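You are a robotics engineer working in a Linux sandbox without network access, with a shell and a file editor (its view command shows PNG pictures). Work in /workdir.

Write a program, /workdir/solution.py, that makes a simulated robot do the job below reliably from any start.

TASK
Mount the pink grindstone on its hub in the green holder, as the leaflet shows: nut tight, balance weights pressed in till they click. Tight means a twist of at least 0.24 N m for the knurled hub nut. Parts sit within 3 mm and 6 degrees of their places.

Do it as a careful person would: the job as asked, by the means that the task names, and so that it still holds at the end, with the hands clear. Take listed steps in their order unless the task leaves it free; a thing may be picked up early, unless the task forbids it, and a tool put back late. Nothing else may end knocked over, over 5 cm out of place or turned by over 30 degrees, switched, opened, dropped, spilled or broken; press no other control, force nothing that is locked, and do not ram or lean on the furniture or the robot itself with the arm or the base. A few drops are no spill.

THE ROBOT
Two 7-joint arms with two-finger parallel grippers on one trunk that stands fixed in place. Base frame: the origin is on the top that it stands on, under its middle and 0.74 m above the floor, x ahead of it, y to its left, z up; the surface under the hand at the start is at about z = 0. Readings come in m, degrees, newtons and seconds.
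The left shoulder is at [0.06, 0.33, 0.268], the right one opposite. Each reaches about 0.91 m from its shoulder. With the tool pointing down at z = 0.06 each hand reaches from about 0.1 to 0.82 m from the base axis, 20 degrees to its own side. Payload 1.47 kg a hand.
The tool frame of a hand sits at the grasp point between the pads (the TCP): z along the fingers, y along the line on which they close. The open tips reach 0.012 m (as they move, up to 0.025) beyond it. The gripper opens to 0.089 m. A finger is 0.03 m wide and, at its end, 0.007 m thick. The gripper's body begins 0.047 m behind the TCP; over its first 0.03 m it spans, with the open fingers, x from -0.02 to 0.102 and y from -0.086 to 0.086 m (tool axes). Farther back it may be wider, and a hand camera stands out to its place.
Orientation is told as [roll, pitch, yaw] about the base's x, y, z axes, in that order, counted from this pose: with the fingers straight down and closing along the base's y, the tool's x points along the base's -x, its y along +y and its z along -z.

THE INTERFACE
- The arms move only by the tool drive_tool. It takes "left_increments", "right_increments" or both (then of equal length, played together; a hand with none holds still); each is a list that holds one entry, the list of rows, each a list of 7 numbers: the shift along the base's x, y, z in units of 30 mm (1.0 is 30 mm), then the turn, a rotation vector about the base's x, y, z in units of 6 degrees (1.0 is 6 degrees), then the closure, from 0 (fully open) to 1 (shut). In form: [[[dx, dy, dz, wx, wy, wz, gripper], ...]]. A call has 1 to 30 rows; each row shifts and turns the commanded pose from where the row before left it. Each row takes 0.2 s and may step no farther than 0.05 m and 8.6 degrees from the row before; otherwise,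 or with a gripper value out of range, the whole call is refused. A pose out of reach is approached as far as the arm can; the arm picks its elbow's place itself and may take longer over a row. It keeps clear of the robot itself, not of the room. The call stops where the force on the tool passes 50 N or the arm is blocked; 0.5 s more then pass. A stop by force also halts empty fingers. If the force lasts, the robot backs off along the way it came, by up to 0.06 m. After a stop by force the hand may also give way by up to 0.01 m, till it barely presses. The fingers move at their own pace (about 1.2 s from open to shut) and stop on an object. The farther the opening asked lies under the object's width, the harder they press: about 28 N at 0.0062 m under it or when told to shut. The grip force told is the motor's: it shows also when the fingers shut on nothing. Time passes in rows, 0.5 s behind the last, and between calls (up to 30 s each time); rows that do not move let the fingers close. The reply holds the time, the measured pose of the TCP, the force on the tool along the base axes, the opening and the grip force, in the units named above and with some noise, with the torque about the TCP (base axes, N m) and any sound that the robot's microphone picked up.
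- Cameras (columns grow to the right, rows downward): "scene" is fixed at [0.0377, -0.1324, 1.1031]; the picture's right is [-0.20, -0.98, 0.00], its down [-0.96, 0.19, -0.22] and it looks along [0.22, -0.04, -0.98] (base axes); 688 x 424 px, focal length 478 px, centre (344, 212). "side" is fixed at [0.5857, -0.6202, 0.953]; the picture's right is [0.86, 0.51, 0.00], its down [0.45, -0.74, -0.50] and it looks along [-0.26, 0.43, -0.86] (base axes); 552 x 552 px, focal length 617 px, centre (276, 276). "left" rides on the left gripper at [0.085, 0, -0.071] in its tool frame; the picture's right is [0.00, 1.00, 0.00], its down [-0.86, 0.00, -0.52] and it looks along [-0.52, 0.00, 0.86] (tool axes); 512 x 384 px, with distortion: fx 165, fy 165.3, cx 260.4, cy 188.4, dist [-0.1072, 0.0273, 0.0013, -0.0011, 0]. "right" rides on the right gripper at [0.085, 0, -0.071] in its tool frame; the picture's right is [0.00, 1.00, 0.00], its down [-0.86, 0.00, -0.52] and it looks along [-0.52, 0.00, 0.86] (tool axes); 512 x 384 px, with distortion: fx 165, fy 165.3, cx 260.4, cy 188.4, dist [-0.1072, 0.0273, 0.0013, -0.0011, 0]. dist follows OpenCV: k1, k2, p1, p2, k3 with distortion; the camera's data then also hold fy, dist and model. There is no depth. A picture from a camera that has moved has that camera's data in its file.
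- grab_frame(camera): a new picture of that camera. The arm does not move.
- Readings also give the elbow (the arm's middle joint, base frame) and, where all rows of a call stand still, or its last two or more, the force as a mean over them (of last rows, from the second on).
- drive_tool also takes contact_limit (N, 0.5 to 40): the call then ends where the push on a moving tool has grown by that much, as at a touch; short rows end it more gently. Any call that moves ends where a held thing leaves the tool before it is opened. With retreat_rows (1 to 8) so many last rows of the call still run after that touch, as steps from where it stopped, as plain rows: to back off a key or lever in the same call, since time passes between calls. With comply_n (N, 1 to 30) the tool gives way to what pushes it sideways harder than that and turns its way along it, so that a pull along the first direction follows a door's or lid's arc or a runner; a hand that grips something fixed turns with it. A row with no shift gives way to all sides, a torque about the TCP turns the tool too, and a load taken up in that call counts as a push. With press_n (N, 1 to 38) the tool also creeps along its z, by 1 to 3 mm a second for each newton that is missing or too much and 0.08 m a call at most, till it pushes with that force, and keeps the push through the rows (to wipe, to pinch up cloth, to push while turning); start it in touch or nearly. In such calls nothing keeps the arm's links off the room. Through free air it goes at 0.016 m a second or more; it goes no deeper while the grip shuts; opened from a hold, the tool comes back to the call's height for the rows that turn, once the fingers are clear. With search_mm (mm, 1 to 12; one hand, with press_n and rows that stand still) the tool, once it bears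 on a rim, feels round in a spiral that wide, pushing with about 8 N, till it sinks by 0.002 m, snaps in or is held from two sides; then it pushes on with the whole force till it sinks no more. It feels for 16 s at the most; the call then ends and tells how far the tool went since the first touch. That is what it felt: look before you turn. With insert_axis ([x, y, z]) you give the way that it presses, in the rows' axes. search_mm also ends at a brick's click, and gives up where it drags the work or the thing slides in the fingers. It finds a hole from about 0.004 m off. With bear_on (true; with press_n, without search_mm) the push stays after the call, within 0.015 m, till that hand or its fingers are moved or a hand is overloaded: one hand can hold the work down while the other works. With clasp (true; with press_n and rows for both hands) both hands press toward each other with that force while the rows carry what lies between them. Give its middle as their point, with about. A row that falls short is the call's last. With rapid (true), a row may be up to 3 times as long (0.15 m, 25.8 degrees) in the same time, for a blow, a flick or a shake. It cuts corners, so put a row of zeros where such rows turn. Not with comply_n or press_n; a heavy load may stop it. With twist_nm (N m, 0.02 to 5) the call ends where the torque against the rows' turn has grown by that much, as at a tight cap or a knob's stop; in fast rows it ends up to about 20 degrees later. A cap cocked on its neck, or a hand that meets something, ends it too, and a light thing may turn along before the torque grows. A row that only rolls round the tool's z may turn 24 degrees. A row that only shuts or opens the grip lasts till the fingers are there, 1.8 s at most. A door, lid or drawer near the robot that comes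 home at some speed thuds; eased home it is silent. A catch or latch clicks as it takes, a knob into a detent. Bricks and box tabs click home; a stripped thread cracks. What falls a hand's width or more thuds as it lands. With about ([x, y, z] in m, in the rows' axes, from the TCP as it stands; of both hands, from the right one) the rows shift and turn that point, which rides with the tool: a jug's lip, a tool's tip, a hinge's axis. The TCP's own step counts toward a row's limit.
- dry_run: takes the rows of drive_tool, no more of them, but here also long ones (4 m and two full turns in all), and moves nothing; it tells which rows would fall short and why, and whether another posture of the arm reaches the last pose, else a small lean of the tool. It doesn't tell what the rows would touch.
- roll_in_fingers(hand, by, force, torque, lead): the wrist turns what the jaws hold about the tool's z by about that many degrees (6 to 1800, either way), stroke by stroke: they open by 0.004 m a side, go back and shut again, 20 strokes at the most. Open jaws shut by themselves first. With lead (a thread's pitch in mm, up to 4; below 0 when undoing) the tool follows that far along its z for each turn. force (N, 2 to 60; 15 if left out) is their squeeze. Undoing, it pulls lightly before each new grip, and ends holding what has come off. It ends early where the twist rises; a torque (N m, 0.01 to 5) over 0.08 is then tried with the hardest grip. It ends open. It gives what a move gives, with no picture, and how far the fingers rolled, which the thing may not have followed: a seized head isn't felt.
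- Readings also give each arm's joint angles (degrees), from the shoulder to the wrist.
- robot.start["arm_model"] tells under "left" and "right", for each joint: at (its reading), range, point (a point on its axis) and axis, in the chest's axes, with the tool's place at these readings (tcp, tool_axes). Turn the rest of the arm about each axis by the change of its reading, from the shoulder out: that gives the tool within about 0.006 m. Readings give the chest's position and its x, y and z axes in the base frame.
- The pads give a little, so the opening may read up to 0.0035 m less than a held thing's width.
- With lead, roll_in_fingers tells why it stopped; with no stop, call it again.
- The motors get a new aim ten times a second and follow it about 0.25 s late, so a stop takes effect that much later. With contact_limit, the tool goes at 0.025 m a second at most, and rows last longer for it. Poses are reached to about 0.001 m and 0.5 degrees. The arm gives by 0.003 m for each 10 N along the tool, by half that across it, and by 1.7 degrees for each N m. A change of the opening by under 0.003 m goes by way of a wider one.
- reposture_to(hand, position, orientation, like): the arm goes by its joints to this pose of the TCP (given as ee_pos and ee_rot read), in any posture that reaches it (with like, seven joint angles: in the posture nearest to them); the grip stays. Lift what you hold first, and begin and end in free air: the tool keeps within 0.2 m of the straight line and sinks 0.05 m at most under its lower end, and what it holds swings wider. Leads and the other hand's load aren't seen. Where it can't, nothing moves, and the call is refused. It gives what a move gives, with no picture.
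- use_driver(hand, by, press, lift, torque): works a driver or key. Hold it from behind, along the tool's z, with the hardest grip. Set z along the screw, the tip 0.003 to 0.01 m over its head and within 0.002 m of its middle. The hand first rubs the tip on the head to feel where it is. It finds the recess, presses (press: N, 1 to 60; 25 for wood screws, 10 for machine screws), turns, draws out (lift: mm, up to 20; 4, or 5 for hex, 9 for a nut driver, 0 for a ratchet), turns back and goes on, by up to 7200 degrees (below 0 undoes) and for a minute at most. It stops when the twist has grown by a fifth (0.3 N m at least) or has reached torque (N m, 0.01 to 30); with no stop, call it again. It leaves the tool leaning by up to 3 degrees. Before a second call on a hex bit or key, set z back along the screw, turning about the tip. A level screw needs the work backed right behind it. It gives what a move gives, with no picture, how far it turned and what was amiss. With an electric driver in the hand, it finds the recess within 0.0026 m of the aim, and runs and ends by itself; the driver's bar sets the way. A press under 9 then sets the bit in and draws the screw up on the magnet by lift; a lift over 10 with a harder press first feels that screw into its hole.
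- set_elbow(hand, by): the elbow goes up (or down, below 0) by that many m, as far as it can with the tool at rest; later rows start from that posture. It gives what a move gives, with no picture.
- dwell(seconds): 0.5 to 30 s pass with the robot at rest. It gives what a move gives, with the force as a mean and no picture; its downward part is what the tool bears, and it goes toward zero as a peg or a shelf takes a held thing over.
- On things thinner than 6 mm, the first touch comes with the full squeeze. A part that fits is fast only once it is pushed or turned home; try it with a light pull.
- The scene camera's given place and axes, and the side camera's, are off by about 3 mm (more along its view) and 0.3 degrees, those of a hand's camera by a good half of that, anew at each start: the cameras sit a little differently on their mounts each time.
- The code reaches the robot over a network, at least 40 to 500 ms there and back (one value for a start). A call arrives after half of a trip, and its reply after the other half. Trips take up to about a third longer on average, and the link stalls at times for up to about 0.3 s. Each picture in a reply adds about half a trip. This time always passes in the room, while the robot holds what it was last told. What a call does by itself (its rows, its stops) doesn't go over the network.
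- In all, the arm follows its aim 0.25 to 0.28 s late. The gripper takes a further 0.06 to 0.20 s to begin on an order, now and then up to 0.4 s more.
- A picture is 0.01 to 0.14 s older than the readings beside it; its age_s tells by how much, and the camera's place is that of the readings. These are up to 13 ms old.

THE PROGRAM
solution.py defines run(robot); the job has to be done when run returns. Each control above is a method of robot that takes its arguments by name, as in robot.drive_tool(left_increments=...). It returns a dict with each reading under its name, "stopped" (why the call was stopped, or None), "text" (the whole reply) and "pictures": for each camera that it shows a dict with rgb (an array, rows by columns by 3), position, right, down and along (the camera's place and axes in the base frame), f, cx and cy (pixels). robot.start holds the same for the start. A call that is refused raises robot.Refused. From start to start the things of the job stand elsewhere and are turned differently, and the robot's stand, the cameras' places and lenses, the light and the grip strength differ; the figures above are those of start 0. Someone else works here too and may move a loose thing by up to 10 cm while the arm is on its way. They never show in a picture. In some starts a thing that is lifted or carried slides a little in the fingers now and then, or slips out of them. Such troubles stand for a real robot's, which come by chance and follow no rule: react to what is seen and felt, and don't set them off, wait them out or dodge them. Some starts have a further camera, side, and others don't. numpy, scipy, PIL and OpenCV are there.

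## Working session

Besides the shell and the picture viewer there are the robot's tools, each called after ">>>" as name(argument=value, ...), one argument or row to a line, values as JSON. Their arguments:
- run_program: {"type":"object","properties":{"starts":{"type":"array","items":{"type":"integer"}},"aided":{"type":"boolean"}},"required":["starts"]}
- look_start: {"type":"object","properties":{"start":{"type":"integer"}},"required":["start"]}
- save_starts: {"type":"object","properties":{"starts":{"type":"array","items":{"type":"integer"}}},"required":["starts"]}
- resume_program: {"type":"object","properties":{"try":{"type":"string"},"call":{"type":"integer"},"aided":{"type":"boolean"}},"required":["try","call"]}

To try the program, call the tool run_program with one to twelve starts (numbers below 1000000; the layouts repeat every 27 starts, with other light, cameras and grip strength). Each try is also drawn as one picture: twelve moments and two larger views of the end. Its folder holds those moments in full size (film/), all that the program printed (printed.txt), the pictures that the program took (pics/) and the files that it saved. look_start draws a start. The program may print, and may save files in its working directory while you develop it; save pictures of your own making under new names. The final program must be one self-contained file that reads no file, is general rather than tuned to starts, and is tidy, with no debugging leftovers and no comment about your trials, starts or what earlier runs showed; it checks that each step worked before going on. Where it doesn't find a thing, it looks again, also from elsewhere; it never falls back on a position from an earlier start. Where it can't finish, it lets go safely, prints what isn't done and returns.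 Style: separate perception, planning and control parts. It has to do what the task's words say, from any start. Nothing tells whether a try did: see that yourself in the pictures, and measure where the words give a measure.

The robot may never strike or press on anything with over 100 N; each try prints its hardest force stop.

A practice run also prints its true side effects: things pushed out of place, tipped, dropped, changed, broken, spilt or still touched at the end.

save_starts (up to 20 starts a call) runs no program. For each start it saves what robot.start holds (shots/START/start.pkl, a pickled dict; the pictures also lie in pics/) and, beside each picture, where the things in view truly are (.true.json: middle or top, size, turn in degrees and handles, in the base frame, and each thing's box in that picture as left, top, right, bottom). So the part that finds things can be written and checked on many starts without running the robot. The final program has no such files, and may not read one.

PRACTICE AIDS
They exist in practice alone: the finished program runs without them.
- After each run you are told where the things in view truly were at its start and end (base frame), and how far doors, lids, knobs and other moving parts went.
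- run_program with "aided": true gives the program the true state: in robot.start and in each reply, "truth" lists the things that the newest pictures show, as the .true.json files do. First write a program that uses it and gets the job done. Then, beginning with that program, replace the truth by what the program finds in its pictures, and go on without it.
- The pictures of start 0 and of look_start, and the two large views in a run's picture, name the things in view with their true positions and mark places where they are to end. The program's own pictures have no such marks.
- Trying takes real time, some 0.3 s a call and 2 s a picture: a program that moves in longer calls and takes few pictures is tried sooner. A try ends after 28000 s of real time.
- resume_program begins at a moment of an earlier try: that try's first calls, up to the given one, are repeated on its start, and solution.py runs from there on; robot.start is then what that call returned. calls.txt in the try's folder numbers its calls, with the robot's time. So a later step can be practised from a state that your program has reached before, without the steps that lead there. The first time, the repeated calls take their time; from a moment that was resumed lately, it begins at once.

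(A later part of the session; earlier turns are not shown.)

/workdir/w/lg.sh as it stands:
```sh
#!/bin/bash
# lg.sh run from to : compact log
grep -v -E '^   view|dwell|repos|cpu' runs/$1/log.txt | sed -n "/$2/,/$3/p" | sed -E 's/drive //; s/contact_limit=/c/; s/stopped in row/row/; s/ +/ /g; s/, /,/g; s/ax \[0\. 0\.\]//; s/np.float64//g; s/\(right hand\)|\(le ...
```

>>> run_program(
  starts=[0,3,8,10,13,16,19,20],
  aided=true,
)

```text
start 0: the program ran to its end; ended at 763 s after 418 calls; force stops 0; side effects: none; picture: runs/017_start0/film.png
truly, at the start (base frame, m): wheel hub middle [0.425, -0.079, 0.035], turned 134.0 degrees; blue card blotter middle [0.428, 0.16, 0.021], turned -83.0 degrees; pink grindstone middle [0.395, -0.31, 0.038], turned -81.0 degrees; blue card blotter middle [0.441, 0.065, 0.021], turned -83.0 degrees; outer flange middle [0.225, -0.016, 0.006], turned 105.0 degrees; knurled hub nut middle [0.301, -0.582, 0.01], turned 59.0 degrees; brass balance weight middle [0.17, -0.195, 0.012], turned 155.0 degrees; brass balance weight middle [0.141, -0.408, 0.012], turned 80.0 degrees; brass balance weight middle [0.392, -0.19, 0.012], turned -22.0 degrees; blotter board middle [0.434, 0.112, 0.013], turned -83.0 degrees; leaflet middle [0.64, -0.178, 0.133], turned -87.0 degrees; wheel rest middle [0.395, -0.31, 0.019], turned -81.0 degrees; weight block middle [0.255, -0.41, 0.007], turned -90.0 degrees; black crate middle [0.67, -0.585, 0.052], turned -87.0 degrees
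truly, at the end (base frame, m): wheel hub middle [0.33, -0.175, 0.066], turned 179.0 degrees; blue card blotter middle [0.33, -0.175, 0.073], turned -160.0 degrees; pink grindstone middle [0.33, -0.175, 0.065], turned -62.0 degrees; blue card blotter middle [0.33, -0.175, 0.056], turned -127.0 degrees; outer flange middle [0.33, -0.175, 0.08], turned 104.0 degrees; knurled hub nut middle [0.33, -0.175, 0.095], turned 57.0 degrees; brass balance weight middle [0.315, -0.159, 0.091], turned -175.0 degrees; brass balance weight middle [0.351, -0.17, 0.091], turned 29.0 degrees; brass balance weight middle [0.324, -0.196, 0.091], turned -82.0 degrees; weight block middle [0.255, -0.41, 0.007], turned -90.0 degrees; wheel rest middle [0.396, -0.309, 0.019], turned -82.0 degrees; blotter board middle [0.434, 0.112, 0.013], turned -83.0 degrees
Setback: the weight is no longer where it was seen.
Setback: the weight first had to be moved to where there is more room.

start 3: the program ran to its end; ended at 273 s after 175 calls; force stops 0; side effects: none; picture: runs/017_start3/film.png
truly, at the start (base frame, m): wheel hub middle [0.22, 0.332, 0.035], turned 68.0 degrees; blue card blotter middle [0.417, 0.322, 0.021], turned -116.0 degrees; pink grindstone middle [0.352, -0.205, 0.038], turned -122.0 degrees; blue card blotter middle [0.376, 0.235, 0.021], turned -116.0 degrees; outer flange middle [0.329, 0.069, 0.006], turned -167.0 degrees; knurled hub nut middle [0.109, -0.139, 0.01], turned 11.0 degrees; brass balance weight middle [0.243, -0.005, 0.012], turned 71.0 degrees; brass balance weight middle [0.184, -0.115, 0.012], turned 120.0 degrees; brass balance weight middle [0.346, -0.35, 0.012], turned 64.0 degrees; wheel rest middle [0.352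, -0.205, 0.019], turned -122.0 degrees; weight block middle [0.255, -0.31, 0.007], turned -90.0 degrees; leaflet middle [0.596, -0.073, 0.133], turned -92.0 degrees; blotter board middle [0.396, 0.278, 0.013], turned -116.0 degrees; black crate middle [0.67, -0.485, 0.052], turned -87.0 degrees
truly, at the end (base frame, m): wheel hub middle [0.33, -0.075, 0.066], turned -1.0 degrees; blue card blotter middle [0.417, 0.322, 0.021], turned -116.0 degrees; pink grindstone middle [0.343, -0.161, 0.054], turned -121.0 degrees; blue card blotter middle [0.33, -0.074, 0.057], turned -69.0 degrees; outer flange middle [0.329, 0.069, 0.006], turned -167.0 degrees; knurled hub nut middle [0.109, -0.139, 0.01], turned 11.0 degrees; brass balance weight middle [0.243, -0.005, 0.012], turned 71.0 degrees; brass balance weight middle [0.184, -0.115, 0.012], turned 120.0 degrees; brass balance weight middle [0.346, -0.35, 0.012], turned 64.0 degrees; blotter board middle [0.396, 0.278, 0.013], turned -116.0 degrees; leaflet middle [0.596, -0.073, 0.133], turned -92.0 degrees; weight block middle [0.255, -0.31, 0.007], turned -90.0 degrees; wheel rest middle [0.352, -0.204, 0.019], turned -122.0 degrees
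Setback: the arms were stopped while they carried the stone.
Stopped: no loose stone is to be seen in a pose from which it can be mounted. Not done: stone on, second blotter on, outer flange on, nut on the stud, nut tight, first weight in, second weight in, third weight in.

start 8: the program ran to its end; ended at 660 s after 372 calls; force stops 0; side effects: none; picture: runs/017_start8/film.png
truly, at the start (base frame, m): wheel hub middle [0.359, 0.399, 0.035], turned 25.0 degrees; blue card blotter middle [0.262, 0.235, 0.021], turned -108.0 degrees; pink grindstone middle [0.323, -0.284, 0.038], turned -88.0 degrees; blue card blotter middle [0.233, 0.144, 0.021], turned -108.0 degrees; outer flange middle [0.169, 0.038, 0.006], turned 19.0 degrees; knurled hub nut middle [0.182, -0.184, 0.01], turned -146.0 degrees; brass balance weight middle [0.178, -0.117, 0.012], turned 119.0 degrees; brass balance weight middle [0.339, -0.174, 0.012], turned 121.0 degrees; brass balance weight middle [0.43, -0.298, 0.012], turned 166.0 degrees; wheel rest middle [0.323, -0.284, 0.019], turned -88.0 degrees; weight block middle [0.255, -0.31, 0.007], turned -90.0 degrees; leaflet middle [0.644, -0.066, 0.133], turned -98.0 degrees; blotter board middle [0.248, 0.19, 0.013], turned -108.0 degrees; black crate middle [0.67, -0.485, 0.052], turned -87.0 degrees
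truly, at the end (base frame, m): wheel hub middle [0.33, -0.075, 0.066], turned -92.0 degrees; blue card blotter middle [0.33, -0.075, 0.056], turned -95.0 degrees; pink grindstone middle [0.33, -0.075, 0.065], turned -80.0 degrees; blue card blotter middle [0.33, -0.075, 0.073], turned -140.0 degrees; outer flange middle [0.33, -0.075, 0.08], turned -27.0 degrees; knurled hub nut middle [0.33, -0.075, 0.095], turned -130.0 degrees; brass balance weight middle [0.352, -0.074, 0.091], turned 107.0 degrees; brass balance weight middle [0.32, -0.095, 0.091], turned 95.0 degrees; brass balance weight middle [0.318, -0.057, 0.091], turned -115.0 degrees; blotter board middle [0.248, 0.19, 0.013], turned -108.0 degrees; weight block middle [0.255, -0.31, 0.007], turned -90.0 degrees; wheel rest middle [0.324, -0.284, 0.019], turned -88.0 degrees
Setback: the flange slipped out of the right hand.

start 10: the program ran to its end; ended at 346 s after 217 calls; force stops 0; side effects: none; picture: runs/017_start10/film.png
truly, at the start (base frame, m): wheel hub middle [0.203, 0.226, 0.035], turned -147.0 degrees; blue card blotter middle [0.433, 0.235, 0.021], turned -104.0 degrees; pink grindstone middle [0.369, -0.309, 0.038], turned -99.0 degrees; blue card blotter middle [0.41, 0.142, 0.021], turned -104.0 degrees; outer flange middle [0.279, 0.067, 0.006], turned -123.0 degrees; knurled hub nut middle [0.13, -0.104, 0.01], turned -11.0 degrees; brass balance weight middle [0.21, -0.262, 0.012], turned 159.0 degrees; brass balance weight middle [0.32, -0.198, 0.012], turned -134.0 degrees; brass balance weight middle [0.179, -0.137, 0.012], turned -69.0 degrees; leaflet middle [0.634, -0.068, 0.133], turned -94.0 degrees; wheel rest middle [0.369, -0.309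, 0.019], turned -99.0 degrees; blotter board middle [0.422, 0.189, 0.013], turned -104.0 degrees; weight block middle [0.255, -0.31, 0.007], turned -90.0 degrees
truly, at the end (base frame, m): wheel hub middle [0.33, -0.075, 0.066], turned 180.0 degrees; blue card blotter middle [0.333, -0.077, 0.078], turned 169.0 degrees; pink grindstone middle [0.369, -0.309, 0.038], turned -99.0 degrees; blue card blotter middle [0.333, -0.077, 0.08], turned -119.0 degrees; outer flange middle [0.279, 0.067, 0.006], turned -123.0 degrees; knurled hub nut middle [0.13, -0.104, 0.01], turned -11.0 degrees; brass balance weight middle [0.21, -0.262, 0.012], turned 159.0 degrees; brass balance weight middle [0.32, -0.198, 0.012], turned -134.0 degrees; brass balance weight middle [0.179, -0.137, 0.012], turned -69.0 degrees; wheel rest middle [0.369, -0.309, 0.019], turned -99.0 degrees; weight block middle [0.255, -0.31, 0.007], turned -90.0 degrees; blotter board middle [0.422, 0.189, 0.013], turned -104.0 degrees; black crate middle [0.67, -0.485, 0.052], turned -87.0 degrees
Setback: the blotter is no longer where it was seen.
Setback: the blotter is no longer where it was seen.
Stopped: no loose blotter is to be seen in a pose from which it can be mounted. Not done: first blotter on, stone on, second blotter on, outer flange on, nut on the stud, nut tight, first weight in, second weight in, third weight in.

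start 13: the program ran to its end; ended at 861 s after 476 calls; force stops 0; side effects: none; picture: runs/017_start13/film.png
truly, at the start (base frame, m): wheel hub middle [0.285, 0.4, 0.035], turned -32.0 degrees; blue card blotter middle [0.405, 0.295, 0.021], turned -83.0 degrees; pink grindstone middle [0.343, -0.242, 0.038], turned -78.0 degrees; blue card blotter middle [0.416, 0.199, 0.021], turned -83.0 degrees; outer flange middle [0.269, 0.156, 0.006], turned -163.0 degrees; knurled hub nut middle [0.22, -0.008, 0.01], turned -92.0 degrees; brass balance weight middle [0.206, -0.311, 0.012], turned -134.0 degrees; brass balance weight middle [0.294, -0.4, 0.012], turned -115.0 degrees; brass balance weight middle [0.417, -0.047, 0.012], turned -124.0 degrees; wheel rest middle [0.343, -0.242, 0.019], turned -78.0 degrees; leaflet middle [0.575, 0.047, 0.133], turned -90.0 degrees; blotter board middle [0.411, 0.247, 0.013], turned -83.0 degrees; weight block middle [0.255, -0.31, 0.007], turned -90.0 degrees
truly, at the end (base frame, m): wheel hub middle [0.33, -0.075, 0.066], turned -92.0 degrees; blue card blotter middle [0.33, -0.075, 0.073], turned -114.0 degrees; pink grindstone middle [0.33, -0.075, 0.065], turned -94.0 degrees; blue card blotter middle [0.33, -0.075, 0.056], turned -136.0 degrees; outer flange middle [0.33, -0.075, 0.08], turned 150.0 degrees; knurled hub nut middle [0.33, -0.075, 0.095], turned -78.0 degrees; brass balance weight middle [0.206, -0.311, 0.012], turned -134.0 degrees; brass balance weight middle [0.341, -0.056, 0.091], turned -23.0 degrees; brass balance weight middle [0.308, -0.075, 0.091], turned 58.0 degrees; weight block middle [0.255, -0.31, 0.007], turned -90.0 degrees; wheel rest middle [0.343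, -0.241, 0.019], turned -77.0 degrees; black crate middle [0.67, -0.485, 0.052], turned -87.0 degrees
Setback: the hub is no longer where it was seen.
Setback: the weight is no longer where it was seen.
Setback: the weight is no longer where it was seen.
Setback: the weight is no longer where it was seen.
Setback: the weight is no longer where it was seen.
Setback: the weight is no longer where it was seen.
Setback: the weight is no longer where it was seen.
Stopped: 6 attempts have failed. Not done: third weight in.

start 16: the program ran to its end; ended at 798 s after 400 calls; force stops 0; side effects: none; picture: runs/017_start16/film.png
truly, at the start (base frame, m): wheel hub middle [0.306, 0.339, 0.035], turned 113.0 degrees; blue card blotter middle [0.245, 0.134, 0.021], turned -100.0 degrees; pink grindstone middle [0.345, -0.351, 0.038], turned -81.0 degrees; blue card blotter middle [0.229, 0.04, 0.021], turned -100.0 degrees; outer flange middle [0.361, 0.039, 0.006], turned -52.0 degrees; knurled hub nut middle [0.222, -0.241, 0.01], turned 68.0 degrees; brass balance weight middle [0.134, -0.491, 0.012], turned -173.0 degrees; brass balance weight middle [0.207, -0.03, 0.012], turned -173.0 degrees; brass balance weight middle [0.364, -0.119, 0.006], turned 90.0 degrees; leaflet middle [0.531, -0.016, 0.133], turned -95.0 degrees; wheel rest middle [0.345, -0.351, 0.019], turned -81.0 degrees; black crate middle [0.62, -0.535, 0.052], turned -87.0 degrees; blotter board middle [0.237, 0.087, 0.013], turned -100.0 degrees; weight block middle [0.205, -0.36, 0.007], turned -90.0 degrees
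truly, at the end (base frame, m): wheel hub middle [0.28, -0.125, 0.066], turned 88.0 degrees; blue card blotter middle [0.28, -0.125, 0.056], turned -167.0 degrees; pink grindstone middle [0.28, -0.125, 0.065], turned -68.0 degrees; blue card blotter middle [0.28, -0.125, 0.073], turned -117.0 degrees; outer flange middle [0.28, -0.125, 0.08], turned -72.0 degrees; knurled hub nut middle [0.28, -0.125, 0.095], turned 85.0 degrees; brass balance weight middle [0.259, -0.132, 0.091], turned 83.0 degrees; brass balance weight middle [0.296, -0.14, 0.091], turned -172.0 degrees; brass balance weight middle [0.285, -0.104, 0.091], turned 42.0 degrees; wheel rest middle [0.345, -0.351, 0.019], turned -81.0 degrees; weight block middle [0.205, -0.36, 0.007], turned -90.0 degrees; blotter board middle [0.237, 0.087, 0.013], turned -100.0 degrees; leaflet middle [0.531, -0.016, 0.133], turned -95.0 degrees; black crate middle [0.62, -0.535, 0.052], turned -87.0 degrees

start 19: the program ran to its end; ended at 800 s after 445 calls; force stops 0; side effects: none; picture: runs/017_start19/film.png
truly, at the start (base frame, m): wheel hub middle [0.098, -0.074, 0.035], turned -75.0 degrees; blue card blotter middle [0.086, 0.173, 0.021], turned -50.0 degrees; pink grindstone middle [0.427, -0.285, 0.038], turned -48.0 degrees; blue card blotter middle [0.148, 0.1, 0.021], turned -50.0 degrees; outer flange middle [0.184, -0.223, 0.006], turned 112.0 degrees; knurled hub nut middle [0.346, -0.455, 0.01], turned 119.0 degrees; brass balance weight middle [0.265, -0.436, 0.012], turned -9.0 degrees; brass balance weight middle [0.355, -0.049, 0.012], turned -83.0 degrees; brass balance weight middle [0.459, -0.497, 0.012], turned -94.0 degrees; leaflet middle [0.515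, 0.034, 0.133], turned -42.0 degrees; weight block middle [0.399, -0.393, 0.007], turned -45.0 degrees; wheel rest middle [0.427, -0.285, 0.019], turned -48.0 degrees
truly, at the end (base frame, m): wheel hub middle [0.287, -0.173, 0.066], turned -46.0 degrees; blue card blotter middle [0.287, -0.174, 0.073], turned -140.0 degrees; pink grindstone middle [0.287, -0.173, 0.065], turned -34.0 degrees; blue card blotter middle [0.286, -0.173, 0.056], turned -96.0 degrees; outer flange middle [0.287, -0.173, 0.08], turned 112.0 degrees; knurled hub nut middle [0.287, -0.173, 0.095], turned 149.0 degrees; brass balance weight middle [0.269, -0.159, 0.091], turned 161.0 degrees; brass balance weight middle [0.307, -0.165, 0.091], turned -93.0 degrees; brass balance weight middle [0.283, -0.194, 0.091], turned -133.0 degrees; weight block middle [0.399, -0.393, 0.007], turned -45.0 degrees; blotter board middle [0.117, 0.136, 0.013], turned -50.0 degrees; wheel rest middle [0.427, -0.285, 0.019], turned -48.0 degrees; leaflet middle [0.515, 0.034, 0.133], turned -42.0 degrees
Setback: the hub is no longer where it was seen.
Setback: a blotter nearby did not show where it was seen.

start 20: the program ran to its end; ended at 799 s after 395 calls; force stops 0; side effects: none; picture: runs/017_start20/film.png
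truly, at the start (base frame, m): wheel hub middle [0.043, -0.162, 0.035], turned -29.0 degrees; blue card blotter middle [0.039, 0.203, 0.021], turned -54.0 degrees; pink grindstone middle [0.441, -0.2, 0.038], turned -35.0 degrees; blue card blotter middle [0.095, 0.125, 0.021], turned -54.0 degrees; outer flange middle [0.257, 0.285, 0.006], turned -170.0 degrees; knurled hub nut middle [0.363, -0.026, 0.01], turned -138.0 degrees; brass balance weight middle [0.357, -0.416, 0.012], turned 5.0 degrees; brass balance weight middle [0.244, -0.014, 0.012], turned 44.0 degrees; brass balance weight middle [0.317, -0.33, 0.012], turned 80.0 degrees; leaflet middle [0.468, 0.078, 0.133], turned -42.0 degrees; weight block middle [0.4, -0.322, 0.007], turned -45.0 degrees; wheel rest middle [0.441, -0.2, 0.019], turned -35.0 degrees
truly, at the end (base frame, m): wheel hub middle [0.286, -0.103, 0.066], turned -47.0 degrees; blue card blotter middle [0.286, -0.102, 0.073], turned -116.0 degrees; pink grindstone middle [0.286, -0.103, 0.065], turned -32.0 degrees; blue card blotter middle [0.286, -0.102, 0.056], turned -70.0 degrees; outer flange middle [0.287, -0.103, 0.08], turned 68.0 degrees; knurled hub nut middle [0.286, -0.103, 0.095], turned 120.0 degrees; brass balance weight middle [0.307, -0.111, 0.091], turned 43.0 degrees; brass balance weight middle [0.27, -0.116, 0.091], turned 143.0 degrees; brass balance weight middle [0.283, -0.081, 0.091], turned -44.0 degrees; blotter board middle [0.067, 0.164, 0.013], turned -54.0 degrees; leaflet middle [0.468, 0.078, 0.133], turned -42.0 degrees; weight block middle [0.4, -0.322, 0.007], turned -45.0 degrees
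Setback: the weight is no longer where it was seen.
```

```bash
cd /workdir; python3 w/sm.py 017
```

```text
0 hu:l0 | bl:l0 | set_aside we:l0 st:-0.005 | bl:r0 | fl:l0 | nu:r0 | | we:l0 (snap) | we:l15 (snap) | we:r-28 search_near {the weight is no longer where it was seen.} set_aside we:r45 {the weight first had to be moved to where there is more ro} we:r45 (snap) |
3 hu:l-15 | bl:r0 | st:-0.005 {the arms were stopped while they carried the stone.} search_near search_bench {Stopped: no loose stone is to be seen in a pose from which it can be mounted. Not done:}
8 hu:l0 | bl:r0 | st:-0.005 | bl:r0 | fl:r0 {the flange slipped out of the right hand.} search_near fl:r0 | nu:l15 | | we:l0 (snap) | we:r0 (snap) | we:l0 (snap) |
10 hu:r15 | bl:r0 !inspect bl:l0 !inspect bl:l0 search_near {the blotter is no longer where it was seen.} bl:r0 !inspect bl:l0 search_near {the blotter is no longer where it was seen.} search_bench {Stopped: no loose blotter is to be seen in a pose from which it can be mounted. Not don}
13 hu:l-15 search_near {the hub is no longer where it was seen.} hu:l0 | bl:r0 | st:-0.005 | bl:l0 | fl:r0 | nu:l0 | | we:r0 (snap) | we:l15 (snap) | we:r-40 search_near {the weight is no longer where it was seen.} we:r-40 search_near {the weight is no longer where it was seen.} we:r-40 search_near {the weight is no longer where it was seen.} we:r-40 search_near {the weight is no longer where it was seen.} we:r-40 search_near {the weight is no longer where it was seen.} we:r-40 search_near {the weight is no longer where it was seen.} {Stopped: 6 attempts have failed. Not done: third weight in.}
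16 hu:r15 | bl:r0 | set_aside we:l15 st:-0.005 | bl:r0 | fl:l0 slid4 | nu:r30 | | we:l45 srch (snap) | we:r0 (snap) | we:r-15 (snap) |
19 hu:l0 search_near {the hub is no longer where it was seen.} hu:l0 REF REF REF REF REF REF REF REF REF REF | bl:r0 search_near {a blotter nearby did not show where it was seen.} bl:r0 | set_aside fl:l15 st:-0.005 | REF REF REF REF bl:r-15 | fl:l15 | nu:r0 | | we:r0 (snap) | we:l0 srch (snap) | we:r-15 (snap) |
20 REF REF REF REF hu:l-15 | bl:r0 | st:-0.005 | bl:r-15 | fl:l-30 | nu:l15 | | we:r0 (snap) | we:r0 search_near {the weight is no longer where it was seen.} we:l55 REF REF REF (snap) | we:l15 (snap) |
```

```bash
cd /workdir; W=210 w/lg.sh 017_start3 '>> take' 'search_near' | sed -n '1p;10,$p'; echo; w/lg.sh 017_start10 'Done: hub' 'search_near' | grep -v -E '^ [0-9.]+ [lr] (c[5] )?\[[^S]*$' | sed -n '5,$p'; echo; w/lg.sh 017_start13 'Done: second w' 'search_near'
```

```text
>> take [stone [ 351.1 -205. 30. ] ; Cradle(opening=0.085,touch=-0.005,bearings={'left': (170.0),'right': (320.0)},swing=10.0)]
 190.2 l c6 [ 273. -191.3 29. ] [0.1,33.0,170.2] F [0.6,0.7,0.2] Mz -0.03 w 0.0851 0.1 
 190.2 r c6 [ 413.8 -257.3 27.9] [-0.2,33.0,-40.2] F [0.1,0.4,-0.6] Mz 0.02 w 0.0848 0.1 
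 191.8 l [ 275.7 -191.5 28.8] [0.1,33.0,170.1] F [-2.0,0.2,0.2] Mz -0.1 w 0.0857 0.4 
 191.8 r [ 411.2 -255.6 27.7] [-0.2,33.0,-40.1] F [0.1,-0.3,-0.3] Mz 0.05 w 0.0848 0.1 
 193.5 l [ 277.4 -191.1 27.7] [0.0,32.9,170.1] F [-3.4,1.5,-0.2] Mz 0.04 w 0.0861 1.9 
 193.5 r [ 410.9 -254.4 28.2] [-0.1,32.8,-40.2] F [2.5,-1.8,-1.8] Mz 0.04 w 0.0852 0.7 
 194.9 l [ 277.4 -191. 27.5] [0.0,32.8,170.0] F [-4.2,2.5,-0.4] Mz 0.05 w 0.0861 1.8 
 194.9 r [ 410.6 -254.4 28.6] [-0.1,32.7,-40.3] F [4.8,-3.1,-2.0] Mz -0.01 w 0.0852 1.3 
 196.3 l [ 277.7 -190.1 26.8] [-0.1,32.7,170.1] F [-6.3,3.6,-1.0] Mz 0.17 w 0.0865 2.0 
 196.3 r [ 410.3 -254. 29. ] [-0.1,32.7,-40.3] F [6.5,-3.7,-2.5] Mz -0.04 w 0.0852 1.5 
 198.3 l [ 278.2 -189.9 37.3] [-0.1,32.7,170.3] F [-5.8,5.0,-2.7] Mz 0.17 w 0.0865 3.5 
 198.3 r [ 410.9 -253.5 40.9] [0.0,32.6,-40.3] F [6.7,-3.8,-2.8] Mz -0.05 w 0.0856 2.1 
 FIT check_hold stone [ 352.6 -202.9 41.4] ax [-0.9 1.2] s0.72 ERR [ 0.5 0.3 -0.6] tilt 2 yaw -122.0
 202.6 l [ 277.4 -192.3 118.6] [-0.2,32.7,170.3] F [-7.2,5.1,-3.2] Mz 0.32 w 0.0865 2.4 
 202.6 r [ 409.1 -256.1 122.5] [-0.2,32.7,-40.7] F [7.0,-4.4,-2.5] Mz -0.18 w 0.0856 2.3 
<< take True
 FIT check_hold stone [ 351.4 -205.7 123.1] ax [-0.6 1.6] s0.73 ERR [0.3 0.5 0.1] tilt 2 yaw -122.0
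 206.0 l [ 268.8 -150.6 117.9] [-0.3,32.9,173.7] F [-4.0,0.2,-3.3] Mz 0.05 w 0.0854 1.1 STOP row 7 : the held thing left the tool; the commanded pose is now the measured one
 206.0 r [ 405.7 -207.3 121.6] [0.0,32.7,-37.5] F [4.9,-0.3,-2.1] Mz -0.22 w 0.0853 1.0 STOP row 7 : the held thing left the tool; the commanded pose is now the measured one
## Setback: the arms were stopped while they carried the stone.
 212.6 l c8 [ 268.4 -151.4 70.6] [-0.2,32.9,173.5] F [-4.1,0.3,-2.8] Mz 0.02 w 0.0854 0.8 
 212.6 r c8 [ 405.6 -207.6 73.7] [-0.1,32.6,-37.5] F [3.3,-1.9,-2.9] Mz -0.1 w 0.0853 0.3 
 219.0 l c8 [ 270.3 -152.6 29.7] [0.0,33.0,173.6] F [-0.2,-0.2,-0.2] Mz -0.03 w 0.0853 0.0 STOP row 29 : the force on the tool changed by as much as was asked; the commanded pose now lies on the row's line,as f
 219.0 r c8 [ 406.1 -207. 35.7] [-0.5,32.8,-37.1] F [0.9,-1.1,2.2] Mz 0.07 w 0.0853 0.8 STOP row 29 : the force on the tool changed by as much as was asked; the commanded pose now lies on the row's line,as far 
 221.6 l [ 258.1 -150.8 29.7] [0.0,33.0,173.6] F [0.3,0.2,-0.1] Mz 0.02 w 0.0853 0.1 
 221.6 r [ 414.1 -214.6 34.2] [0.2,32.8,-37.1] F [-0.6,0.1,-0.6] Mz -0.01 w 0.0849 0.1 
 224.6 l [ 257.9 -150. 132.8] [0.0,33.0,173.6] F [0.4,0.0,-0.9] Mz 0.01 w 0.0853 0.0 
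 224.6 r [ 414.5 -213.8 131.9] [0.2,32.8,-37.1] F [-0.1,0.2,0.0] Mz -0.02 w 0.0849 0.0 
>> search_near [[ 0.3428 -0.1637 0.1305]]

<< grasp True
 FIT check_grip blotter [329.9 -75.4 123.3] ax [ 0.2 -0. ] s0.73 ERR [-0.1 -1.4 0.3] tilt 1 yaw 166.0
 HELD blotter moved [0. 0. 0.] pitch 0.0 -> 0.0 before: ERR [-0.1 -1.4 0.3] tilt 1 yaw 166.0
 146.7 r c6 [330.1 -74.2 112.3] [-0.2,0.0,89.9] F [0.2,0.4,0.2] Mz 0.0 w 0.0563 3.3 
 FIT check_grip blotter [330.1 -74.6 95.1] ax [-0.2 0. ] s0.69 ERR [ 0.1 -0.6 0.1] tilt 0 yaw 166.0
 HELD blotter moved [0. 0. 0.] pitch 0.0 -> 0.0 before: ERR [ 0.1 -0.6 0.1] tilt 0 yaw 166.0
 150.2 r c6 [330.3 -74.2 101.7] [-0.2,0.0,90.4] F [0.7,-0.2,0.7] Mz 0.03 w 0.0563 3.3 
<< rise 0.0296
 152.6 r c3 [330.5 -74.4 93. ] [-0.2,0.0,90.3] F [-2.1,0.8,0.3] Mz 0.0 w 0.0562 2.7 STOP row 8 : the force on the tool changed by as much as was asked
>> release [right]
<< release blotter [330.6 -74.9 75.9] ax [-0.2 -0. ]
>> inspect [blotter; 0.0550]
 FIT inspect blotter [329.7 -75.7 73.5] ax [ 3.2 15.1] s0.80 ERR [-0.2 -0.4 -2.5] tilt 19 yaw 165.0
<< inspect False
>> grasp [blotter [329.7 -75.7 73.5] ax [ 3.2 15.1]; left [330. -76. 141.] yaw 90 pitch 0 c0.0; blotter [ 0. 0. 17.2] ]
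 FIT confirm blotter [329.8 -73.3 73.5] ax [ 3.4 15. ] s0.79 ERR [-0.1 2. -2.5] tilt 19 yaw 165.0
 FIT confirm blotter [330.2 -72.4 73.5] ax [ 3.2 15.1] s0.76 ERR [ 0.3 2.9 -2.5] tilt 19 yaw 165.0
<< grasp True
 FIT check_grip blotter [329.5 -75.6 123.5] ax [-0. -0.1] s0.35 ERR [-0.5 2.4 -3.5] tilt 18 yaw 164.0
 HELD blotter moved [0. 0. 0.] pitch 0.0 -> -0.0 before: ERR [-0.5 2.4 -3.5] tilt 18 yaw 164.0
 191.2 l c6 [330.7 -74.4 111.6] [0.0,-0.1,89.9] F [0.0,-0.4,0.0] Mz -0.03 w 0.0558 1.9 
 192.6 l c6 [330.5 -74.6 113.2] [0.0,0.2,90.1] F [-1.1,1.0,0.5] Mz -0.01 w 0.0558 2.2 
 FIT check_grip blotter [330.5 -75.3 95.5] ax [-0. 0.2] s0.32 ERR [-0.5 2.7 -2.5] tilt 18 yaw 164.0
 HELD blotter moved [0. 0. 0.] pitch -0.0 -> -0.0 before: ERR [-0.5 2.7 -2.5] tilt 18 yaw 164.0
 196.1 l c6 [329.1 -73.9 103. ] [0.0,0.2,90.1] F [-0.2,0.5,1.1] Mz 0.0 w 0.0558 1.7 
 197.5 l c6 [330.9 -74.6 102.3] [0.1,-0.3,90.1] F [-0.1,0.1,0.0] Mz -0.02 w 0.0558 1.8 
 198.8 l c6 [329.3 -74.2 102.3] [0.0,0.2,90.1] F [0.0,0.2,0.1] Mz 0.01 w 0.0558 1.9 
<< rise 0.0297
 203.6 l c3 [330. -74.2 76.8] [-0.1,0.2,90.1] F [-0.3,0.7,-0.6] Mz 0.0 w 0.0548 0.1 STOP row 20 : the force on the tool changed by as much as was aske
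>> release [left]
<< release blotter [330. -74.9 59.2] ax [-0.1 0.2]
>> inspect [blotter; 0.0550]
 FIT inspect blotter [330.5 -75.7 59.4] ax [ 17.3 -12. ] s0.52 ERR [ -2.2 1.1 -17.6] tilt 44 yaw 168.0
<< inspect False
>> grasp [blotter [330.5 -75.7 59.4] ax [ 17.3 -12. ]; left [330. -76. 140.] yaw 90 pitch 0 c0.5; blotter [ 0. 0. 17.2] ]
 FIT confirm blotter [331.9 -70. 59.4] ax [ 15.3 -14.4] s0.59 ERR [ -0.8 6.7 -17.6] tilt 44 yaw 168.0
 FIT confirm blotter [331.6 -69.8 59.4] ax [21. 0.6] s0.31 ERR [ -1. 7.2 -17.6] tilt 44 yaw 168.0
 FIT confirm blotter [331.6 -69.8 59.4] ax [21. 0.6] s0.31 ERR [ -1. 7.2 -17.6] tilt 44 yaw 168.0
>> search_near [[ 0.3322 -0.0703 0.0604]]

## Done: second weight in.
 679.1 r [ 313.6 -422.1 308.3] [0.2,0.0,159.9] F [-0.6,0.1,0.0] Mz 0.0 w 0.0256 0.1 
>> grasp [weight [ 206.2 -311.2 0. ] ; right [ 174. -189. 154.] yaw -75 pitch -40 c5.8; weight [ 2.4 0. 38.5] ax [-36.8 0. ]]
 FIT confirm weight [ 206.1 -311. 0. ]  s0.76 ERR [ 0.1 0. -0.5] tilt 0 yaw -134.0
 689.5 r [ 194. -265.2 61.1] [0.1,-40.0,-74.8] F [0.1,0.3,0.6] Mz -0.02 w 0.0256 0.0 
 FIT confirm weight [ 206.1 -311. 0. ]  s0.00 ERR [ 0.1 0. -0.5] tilt 0 yaw -134.0
 693.2 r [ 173. -190.1 153.2] [-0.3,-39.7,-74.9] F [-0.5,-0.2,-0.7] Mz 0.0 w 0.0256 0.0 
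 FIT confirm weight [ 206.1 -311. 0. ]  s0.00 ERR [ 0.1 0. -0.5] tilt 0 yaw -134.0
>> search_near [[ 0.2061 -0.311 0.0115]]
```

```bash
cd /workdir; grep -h -B1 REFUSED runs/017_start{19,20}/log.txt | sed -E "s/([0-9]\.[0-9]{2})[0-9e-]+/\1/g; s/REFUSED reposture_to//; s/'//g; s/ +/ /g" | cut -c1-330 | awk 'NR<=8 || NR>=14 && NR<=17 || NR>=21 && NR<=23 || NR>=27'; grep -B8 'a blotter nearby' runs/017_start19/log.txt | tail -1;  grep -E 'FIT (stray|<list)' runs/017_*/log.txt | cut -c1-160; grep -h 'FIT inspect' runs/017_start{0,8,13,16,19,20}/log.txt | sed -E 's/ +/ /g; s/FIT inspect//; s/ yaw.*//' | awk '{k=$1; if(k=="_nut"||k=="_weight")k=$2; print}' | grep -v weight | sort | cut -c1-90
```

```text
<< grasp True
 {hand: right, position: [0.31, -0.42, 0.30], orientation: [0.0, 0.0, 160.0], like: [-19.98, -41.65, 0.00, 139.00, 0.00, 82.64, 0.00]} it found no way there; nothing moved
 108.7 repos r [ 330.1 -329.9 307.8] [0.1, -0.1, -179.9] F [0.4, 0.3, 0.7] Mz -0.01 w 0.08 0.0 dq0 
 {hand: right, position: [0.31, -0.42, 0.30], orientation: [0.0, 0.0, 160.0], like: [-19.98, -41.65, 0.00, 139.00, 0.00, 82.64, 0.00]} it found no way there; nothing moved
 {hand: right, position: [0.31, -0.42, 0.30], orientation: [0.0, 0.0, 160.0], like: [-19.98, -41.65, 0.00, 139.00, 0.00, 82.64, 0.00]} it found no way there; nothing moved
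 110.0 repos r [ 330.1 -329.9 307.8] [0.1, -0.1, -179.9] F [0.5, -0.7, -0.4] Mz 0.01 w 0.08 0.1 dq0 
 {hand: right, position: [0.31, -0.42, 0.30], orientation: [0.0, 0.0, 160.0], like: [-19.98, -41.65, 0.00, 139.00, 0.00, 82.64, 0.00]} it found no way there; nothing moved
 {hand: right, position: [0.26, -0.50, 0.30], orientation: [0.0, 0.0, 140.0], like: [-39.98, -41.65, 0.00, 139.00, 0.00, 82.64, 0.00]} it found no way there; nothing moved
 112.8 repos r [ 330.1 -329.9 307.8] [0.1, -0.1, -179.9] F [0.6, 0.9, 0.3] Mz -0.01 w 0.08 0.0 dq0 
 {hand: right, position: [0.26, -0.50, 0.30], orientation: [0.0, 0.0, 140.0], like: [-39.98, -41.65, 0.00, 139.00, 0.00, 82.64, 0.00]} it found no way there; nothing moved
--
 338.1 repos l [313.5 238. 307.5] [0.2, 0.0, 160.1] F [0.3, 0.7, 0.1] Mz 0.0 w 0.06 0.2 dq0 
 {hand: right, position: [0.08, 0.14, 0.14], orientation: [0.0, 14.99, -90.0], like: [86.61, -0.73, 0.12, 138.04, 1.81, 27.72, -4.76]} it found no way there; nothing moved
 342.2 repos r [ 266.7 -156.1 307.7] [0.0, 0.1, -140.0] F [0.2, -0.3, 0.6] Mz -0.02 w 0.07 0.1 dq0 
 {hand: right, position: [0.08, 0.14, 0.14], orientation: [0.0, 14.99, -90.0], like: [86.61, -0.73, 0.12, 138.04, 1.81, 27.72, -4.76]} it found no way there; nothing moved
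 72.8 repos l [106.7 64.3 308. ] [-0.2, 0.1, 100.0] F [0.2, -0.3, 0.2] Mz 0.02 w 0.03 0.1 dq2 
 {hand: left, position: [0.06, -0.13, 0.18], orientation: [-3.18, 15.00, 45.0], like: [84.57, -3.23, 0.46, 132.05, 17.03, 42.68, -61.67]} it found no way there; nothing moved
 {hand: left, position: [0.06, -0.13, 0.18], orientation: [-3.18, 15.00, 45.0], like: [84.57, -3.23, 0.46, 132.05, 17.03, 42.68, -61.67]} it found no way there; nothing moved
 74.1 repos l [107. 64.1 307.9] [0.0, 0.1, 100.1] F [1.2, 0.2, 0.1] Mz 0.03 w 0.03 0.1 dq3 
 {hand: left, position: [0.06, -0.13, 0.18], orientation: [-3.18, 15.00, 45.0], like: [84.57, -3.23, 0.46, 132.05, 17.03, 42.68, -61.67]} it found no way there; nothing moved
--
<< grasp True
 {hand: left, position: [0.27, -0.05, 0.15], orientation: [-6.36, -34.99, -81.49], like: [67.82, -9.48, -4.17, 151.13, 63.97, 10.60, 101.30]} it found no way there; nothing moved
 711.1 repos l [ 391.8 -262.1 194.9] [-0.5, 54.9, 40.5] F [2.1, -0.4, 0.1] Mz 0.01 w 0.01 24.8 dq1 
 {hand: left, position: [0.27, -0.05, 0.15], orientation: [-6.36, -34.99, -81.49], like: [67.82, -9.48, -4.17, 151.13, 63.97, 10.60, 101.30]} it found no way there; nothing moved
 {hand: left, position: [0.27, -0.05, 0.15], orientation: [-6.36, -34.99, -81.49], like: [67.82, -9.48, -4.17, 151.13, 63.97, 10.60, 101.30]} it found no way there; nothing moved
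## Setback: a blotter nearby did not show where it was seen.
runs/017_start19/log.txt:   FIT strayed blotter [151.8 105.3   0. ] ax [0. 0.] s0.29 ERR [  3.8   5.3 -20. ] tilt 0 yaw -50.0
  blotter [ 279.7 -124.3 71. ] ax [ 0. -0.8] s0.87 ERR [-0.3 -0.3 -1. ] tilt 0
  blotter [ 280.3 -124.7 53.7] ax [-1. -1.] s0.81 ERR [ 0.3 0.3 -1.3] tilt 0
  blotter [ 285.5 -102.4 71.4] ax [0.2 0.6] s0.86 ERR [ 0.5 -0.4 -0.6] tilt 0
  blotter [ 285.5 -173.1 54.4] ax [-0.4 1.3] s0.82 ERR [ 0.5 -0. -0.6] tilt 0
  blotter [ 285.9 -101.9 53.2] ax [-2.2 0.1] s0.82 ERR [-0.2 0.1 -1.8] tilt 0
  blotter [ 286.5 -173.6 71.5] ax [0.5 0.2] s0.87 ERR [ 0.5 0.4 -0.5] tilt 0
  blotter [ 329.5 -174.5 71.2] ax [-0.4 -0.8] s0.86 ERR [ 0.5 -0.5 -0.8] tilt 0
  blotter [ 330.7 -175.2 54.8] ax [-0.3 -1.2] s0.80 ERR [-0.3 -0.2 -0.2] tilt 0
  blotter [329.8 -75.2 53.9] ax [-0.5 -0.8] s0.80 ERR [-0.2 -0.2 -1.1] tilt 0
  blotter [329.8 -75.5 71.4] ax [-0.4 -0.7] s0.86 ERR [-0.2 -0.5 -0.6] tilt 0
  blotter [330.2 -74.4 71. ] ax [ 0.2 -0.9] s0.85 ERR [ 0.2 -0.4 -1. ] tilt 0
  blotter [330.5 -75.9 53.4] ax [ 0.3 -1.4] s0.81 ERR [ 0.5 0. -1.6] tilt 0
  flange [ 279.3 -124.8 72.2] ax [ 0.7 -1. ] s0.77 ERR [ 0.4 0.1 -1.8] tilt 0
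  flange [ 286.3 -102.6 73. ] ax [-0.2 2.2] s0.76 ERR [ 0.3 0.6 -1. ] tilt 0
  flange [ 286.3 -172.8 72. ] ax [ 0.5 -3.5] s0.73 ERR [ 0.4 -0.2 -2. ] tilt 0
  flange [ 329.9 -175.7 71.6] ax [ 2. -0.2] s0.78 ERR [ 0.1 0.3 -2.5] tilt 0
  flange [329.9 -75. 71.8] ax [-3. -0.7] s0.76 ERR [-0.4 -0. -2.2] tilt 0
  flange [330.1 -75. 72.8] ax [ 1.5 -0.4] s0.77 ERR [ 0.3 -0. -1.2] tilt 0
  hub [ 281. -126. 34.] ax [-0.7 1.6] s0.61 ERR [ 0.6 -0.1 2.5] tilt 0
  hub [ 285.4 -172.9 31. ] ax [ 1.3 -0.5] s0.62 ERR [ 0.2 -0.2 -0.5] tilt 0
  hub [ 286.2 -101.9 31.7] ax [-0.2 -1.9] s0.64 ERR [0.1 0. 0.2] tilt 0
  hub [ 330.4 -174.3 31.5] ax [-0.2 -1.4] s0.69 ERR [ 0.3 -0.1 -0. ] tilt 0
  hub [329.6 -74.5 30.9] ax [0.5 0.3] s0.63 ERR [-0.1 0.7 -0.6] tilt 0
  hub [329.7 -74.4 31. ] ax [ 0.4 -1.1] s0.68 ERR [-0. -0.1 -0.5] tilt 0
  nut [ 278.8 -125.6 95.9] ax [2.8 1.7] s0.72 ERR [-0.8 -0.3 -1.1] tilt 0
  nut [ 286.3 -103. 94.9] ax [0.6 0.3] s0.69 ERR [ 0.4 0. -2.1] tilt 0
  nut [ 286.8 -174.1 96.1] ax [-3.3 1.9] s0.70 ERR [ 0.3 0.2 -0.9] tilt 0
  nut [ 329.8 -174.2 95.9] ax [ 0.4 -4. ] s0.69 ERR [-0.1 0.1 -1.1] tilt 0
  nut [328.3 -74.3 95.7] ax [ 4.1 -1.6] s0.69 ERR [-1.1 0.4 -1.3] tilt 0
  nut [330.6 -75.7 96.3] ax [-2.2 3. ] s0.68 ERR [ 0.2 -0.2 -0.7] tilt 0
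  stone [ 279. -124.5 54.5] ax [-0.8 0.1] s0.68 ERR [-0.1 -0.5 -2.5] tilt 0
  stone [ 285.8 -103. 55.8] ax [0.4 0.2] s0.68 ERR [-0.1 0. -1.2] tilt 0
  stone [ 286.5 -173.2 56.2] ax [0.7 0.3] s0.66 ERR [ 0.6 -0.2 -0.8] tilt 0
  stone [ 329.1 -175. 56. ] ax [0.2 0.2] s0.67 ERR [ 0.2 0.1 -1. ] tilt 0
  stone [330. -74.6 55.9] ax [0.8 0.5] s0.64 ERR [ 0.1 0.5 -1.1] tilt 0
  stone [330.5 -75.6 55.5] ax [0.7 0.2] s0.68 ERR [ 0.6 -0.6 -1.5] tilt 0
 _nut nut [ 281.4 -125.2 85.9] ax [-4.9 1. ] s0.75 ERR [ 0.6 -0.1 -0.2] tilt 0
 _nut nut [ 285.3 -173.7 85.8] ax [3.1 0.6] s0.74 ERR [-0.2 -0.6 -0.3] tilt 0
 _nut nut [ 286.7 -102.9 85.6] ax [-1.8 2.4] s0.75 ERR [ 0.4 0.4 -0.4] tilt 0
 _nut nut [ 330. -173.8 85.7] ax [-0.8 -4.4] s0.72 ERR [-0.1 0.6 -0.4] tilt 0
 _nut nut [329. -74.2 85.1] ax [ 2.8 -2.5] s0.74 ERR [-0.5 0.4 -0.9] tilt 0
 _nut nut [331.1 -74.7 85.4] ax [-4.4 -1.7] s0.76 ERR [ 0.4 0. -0.6] tilt 0
```

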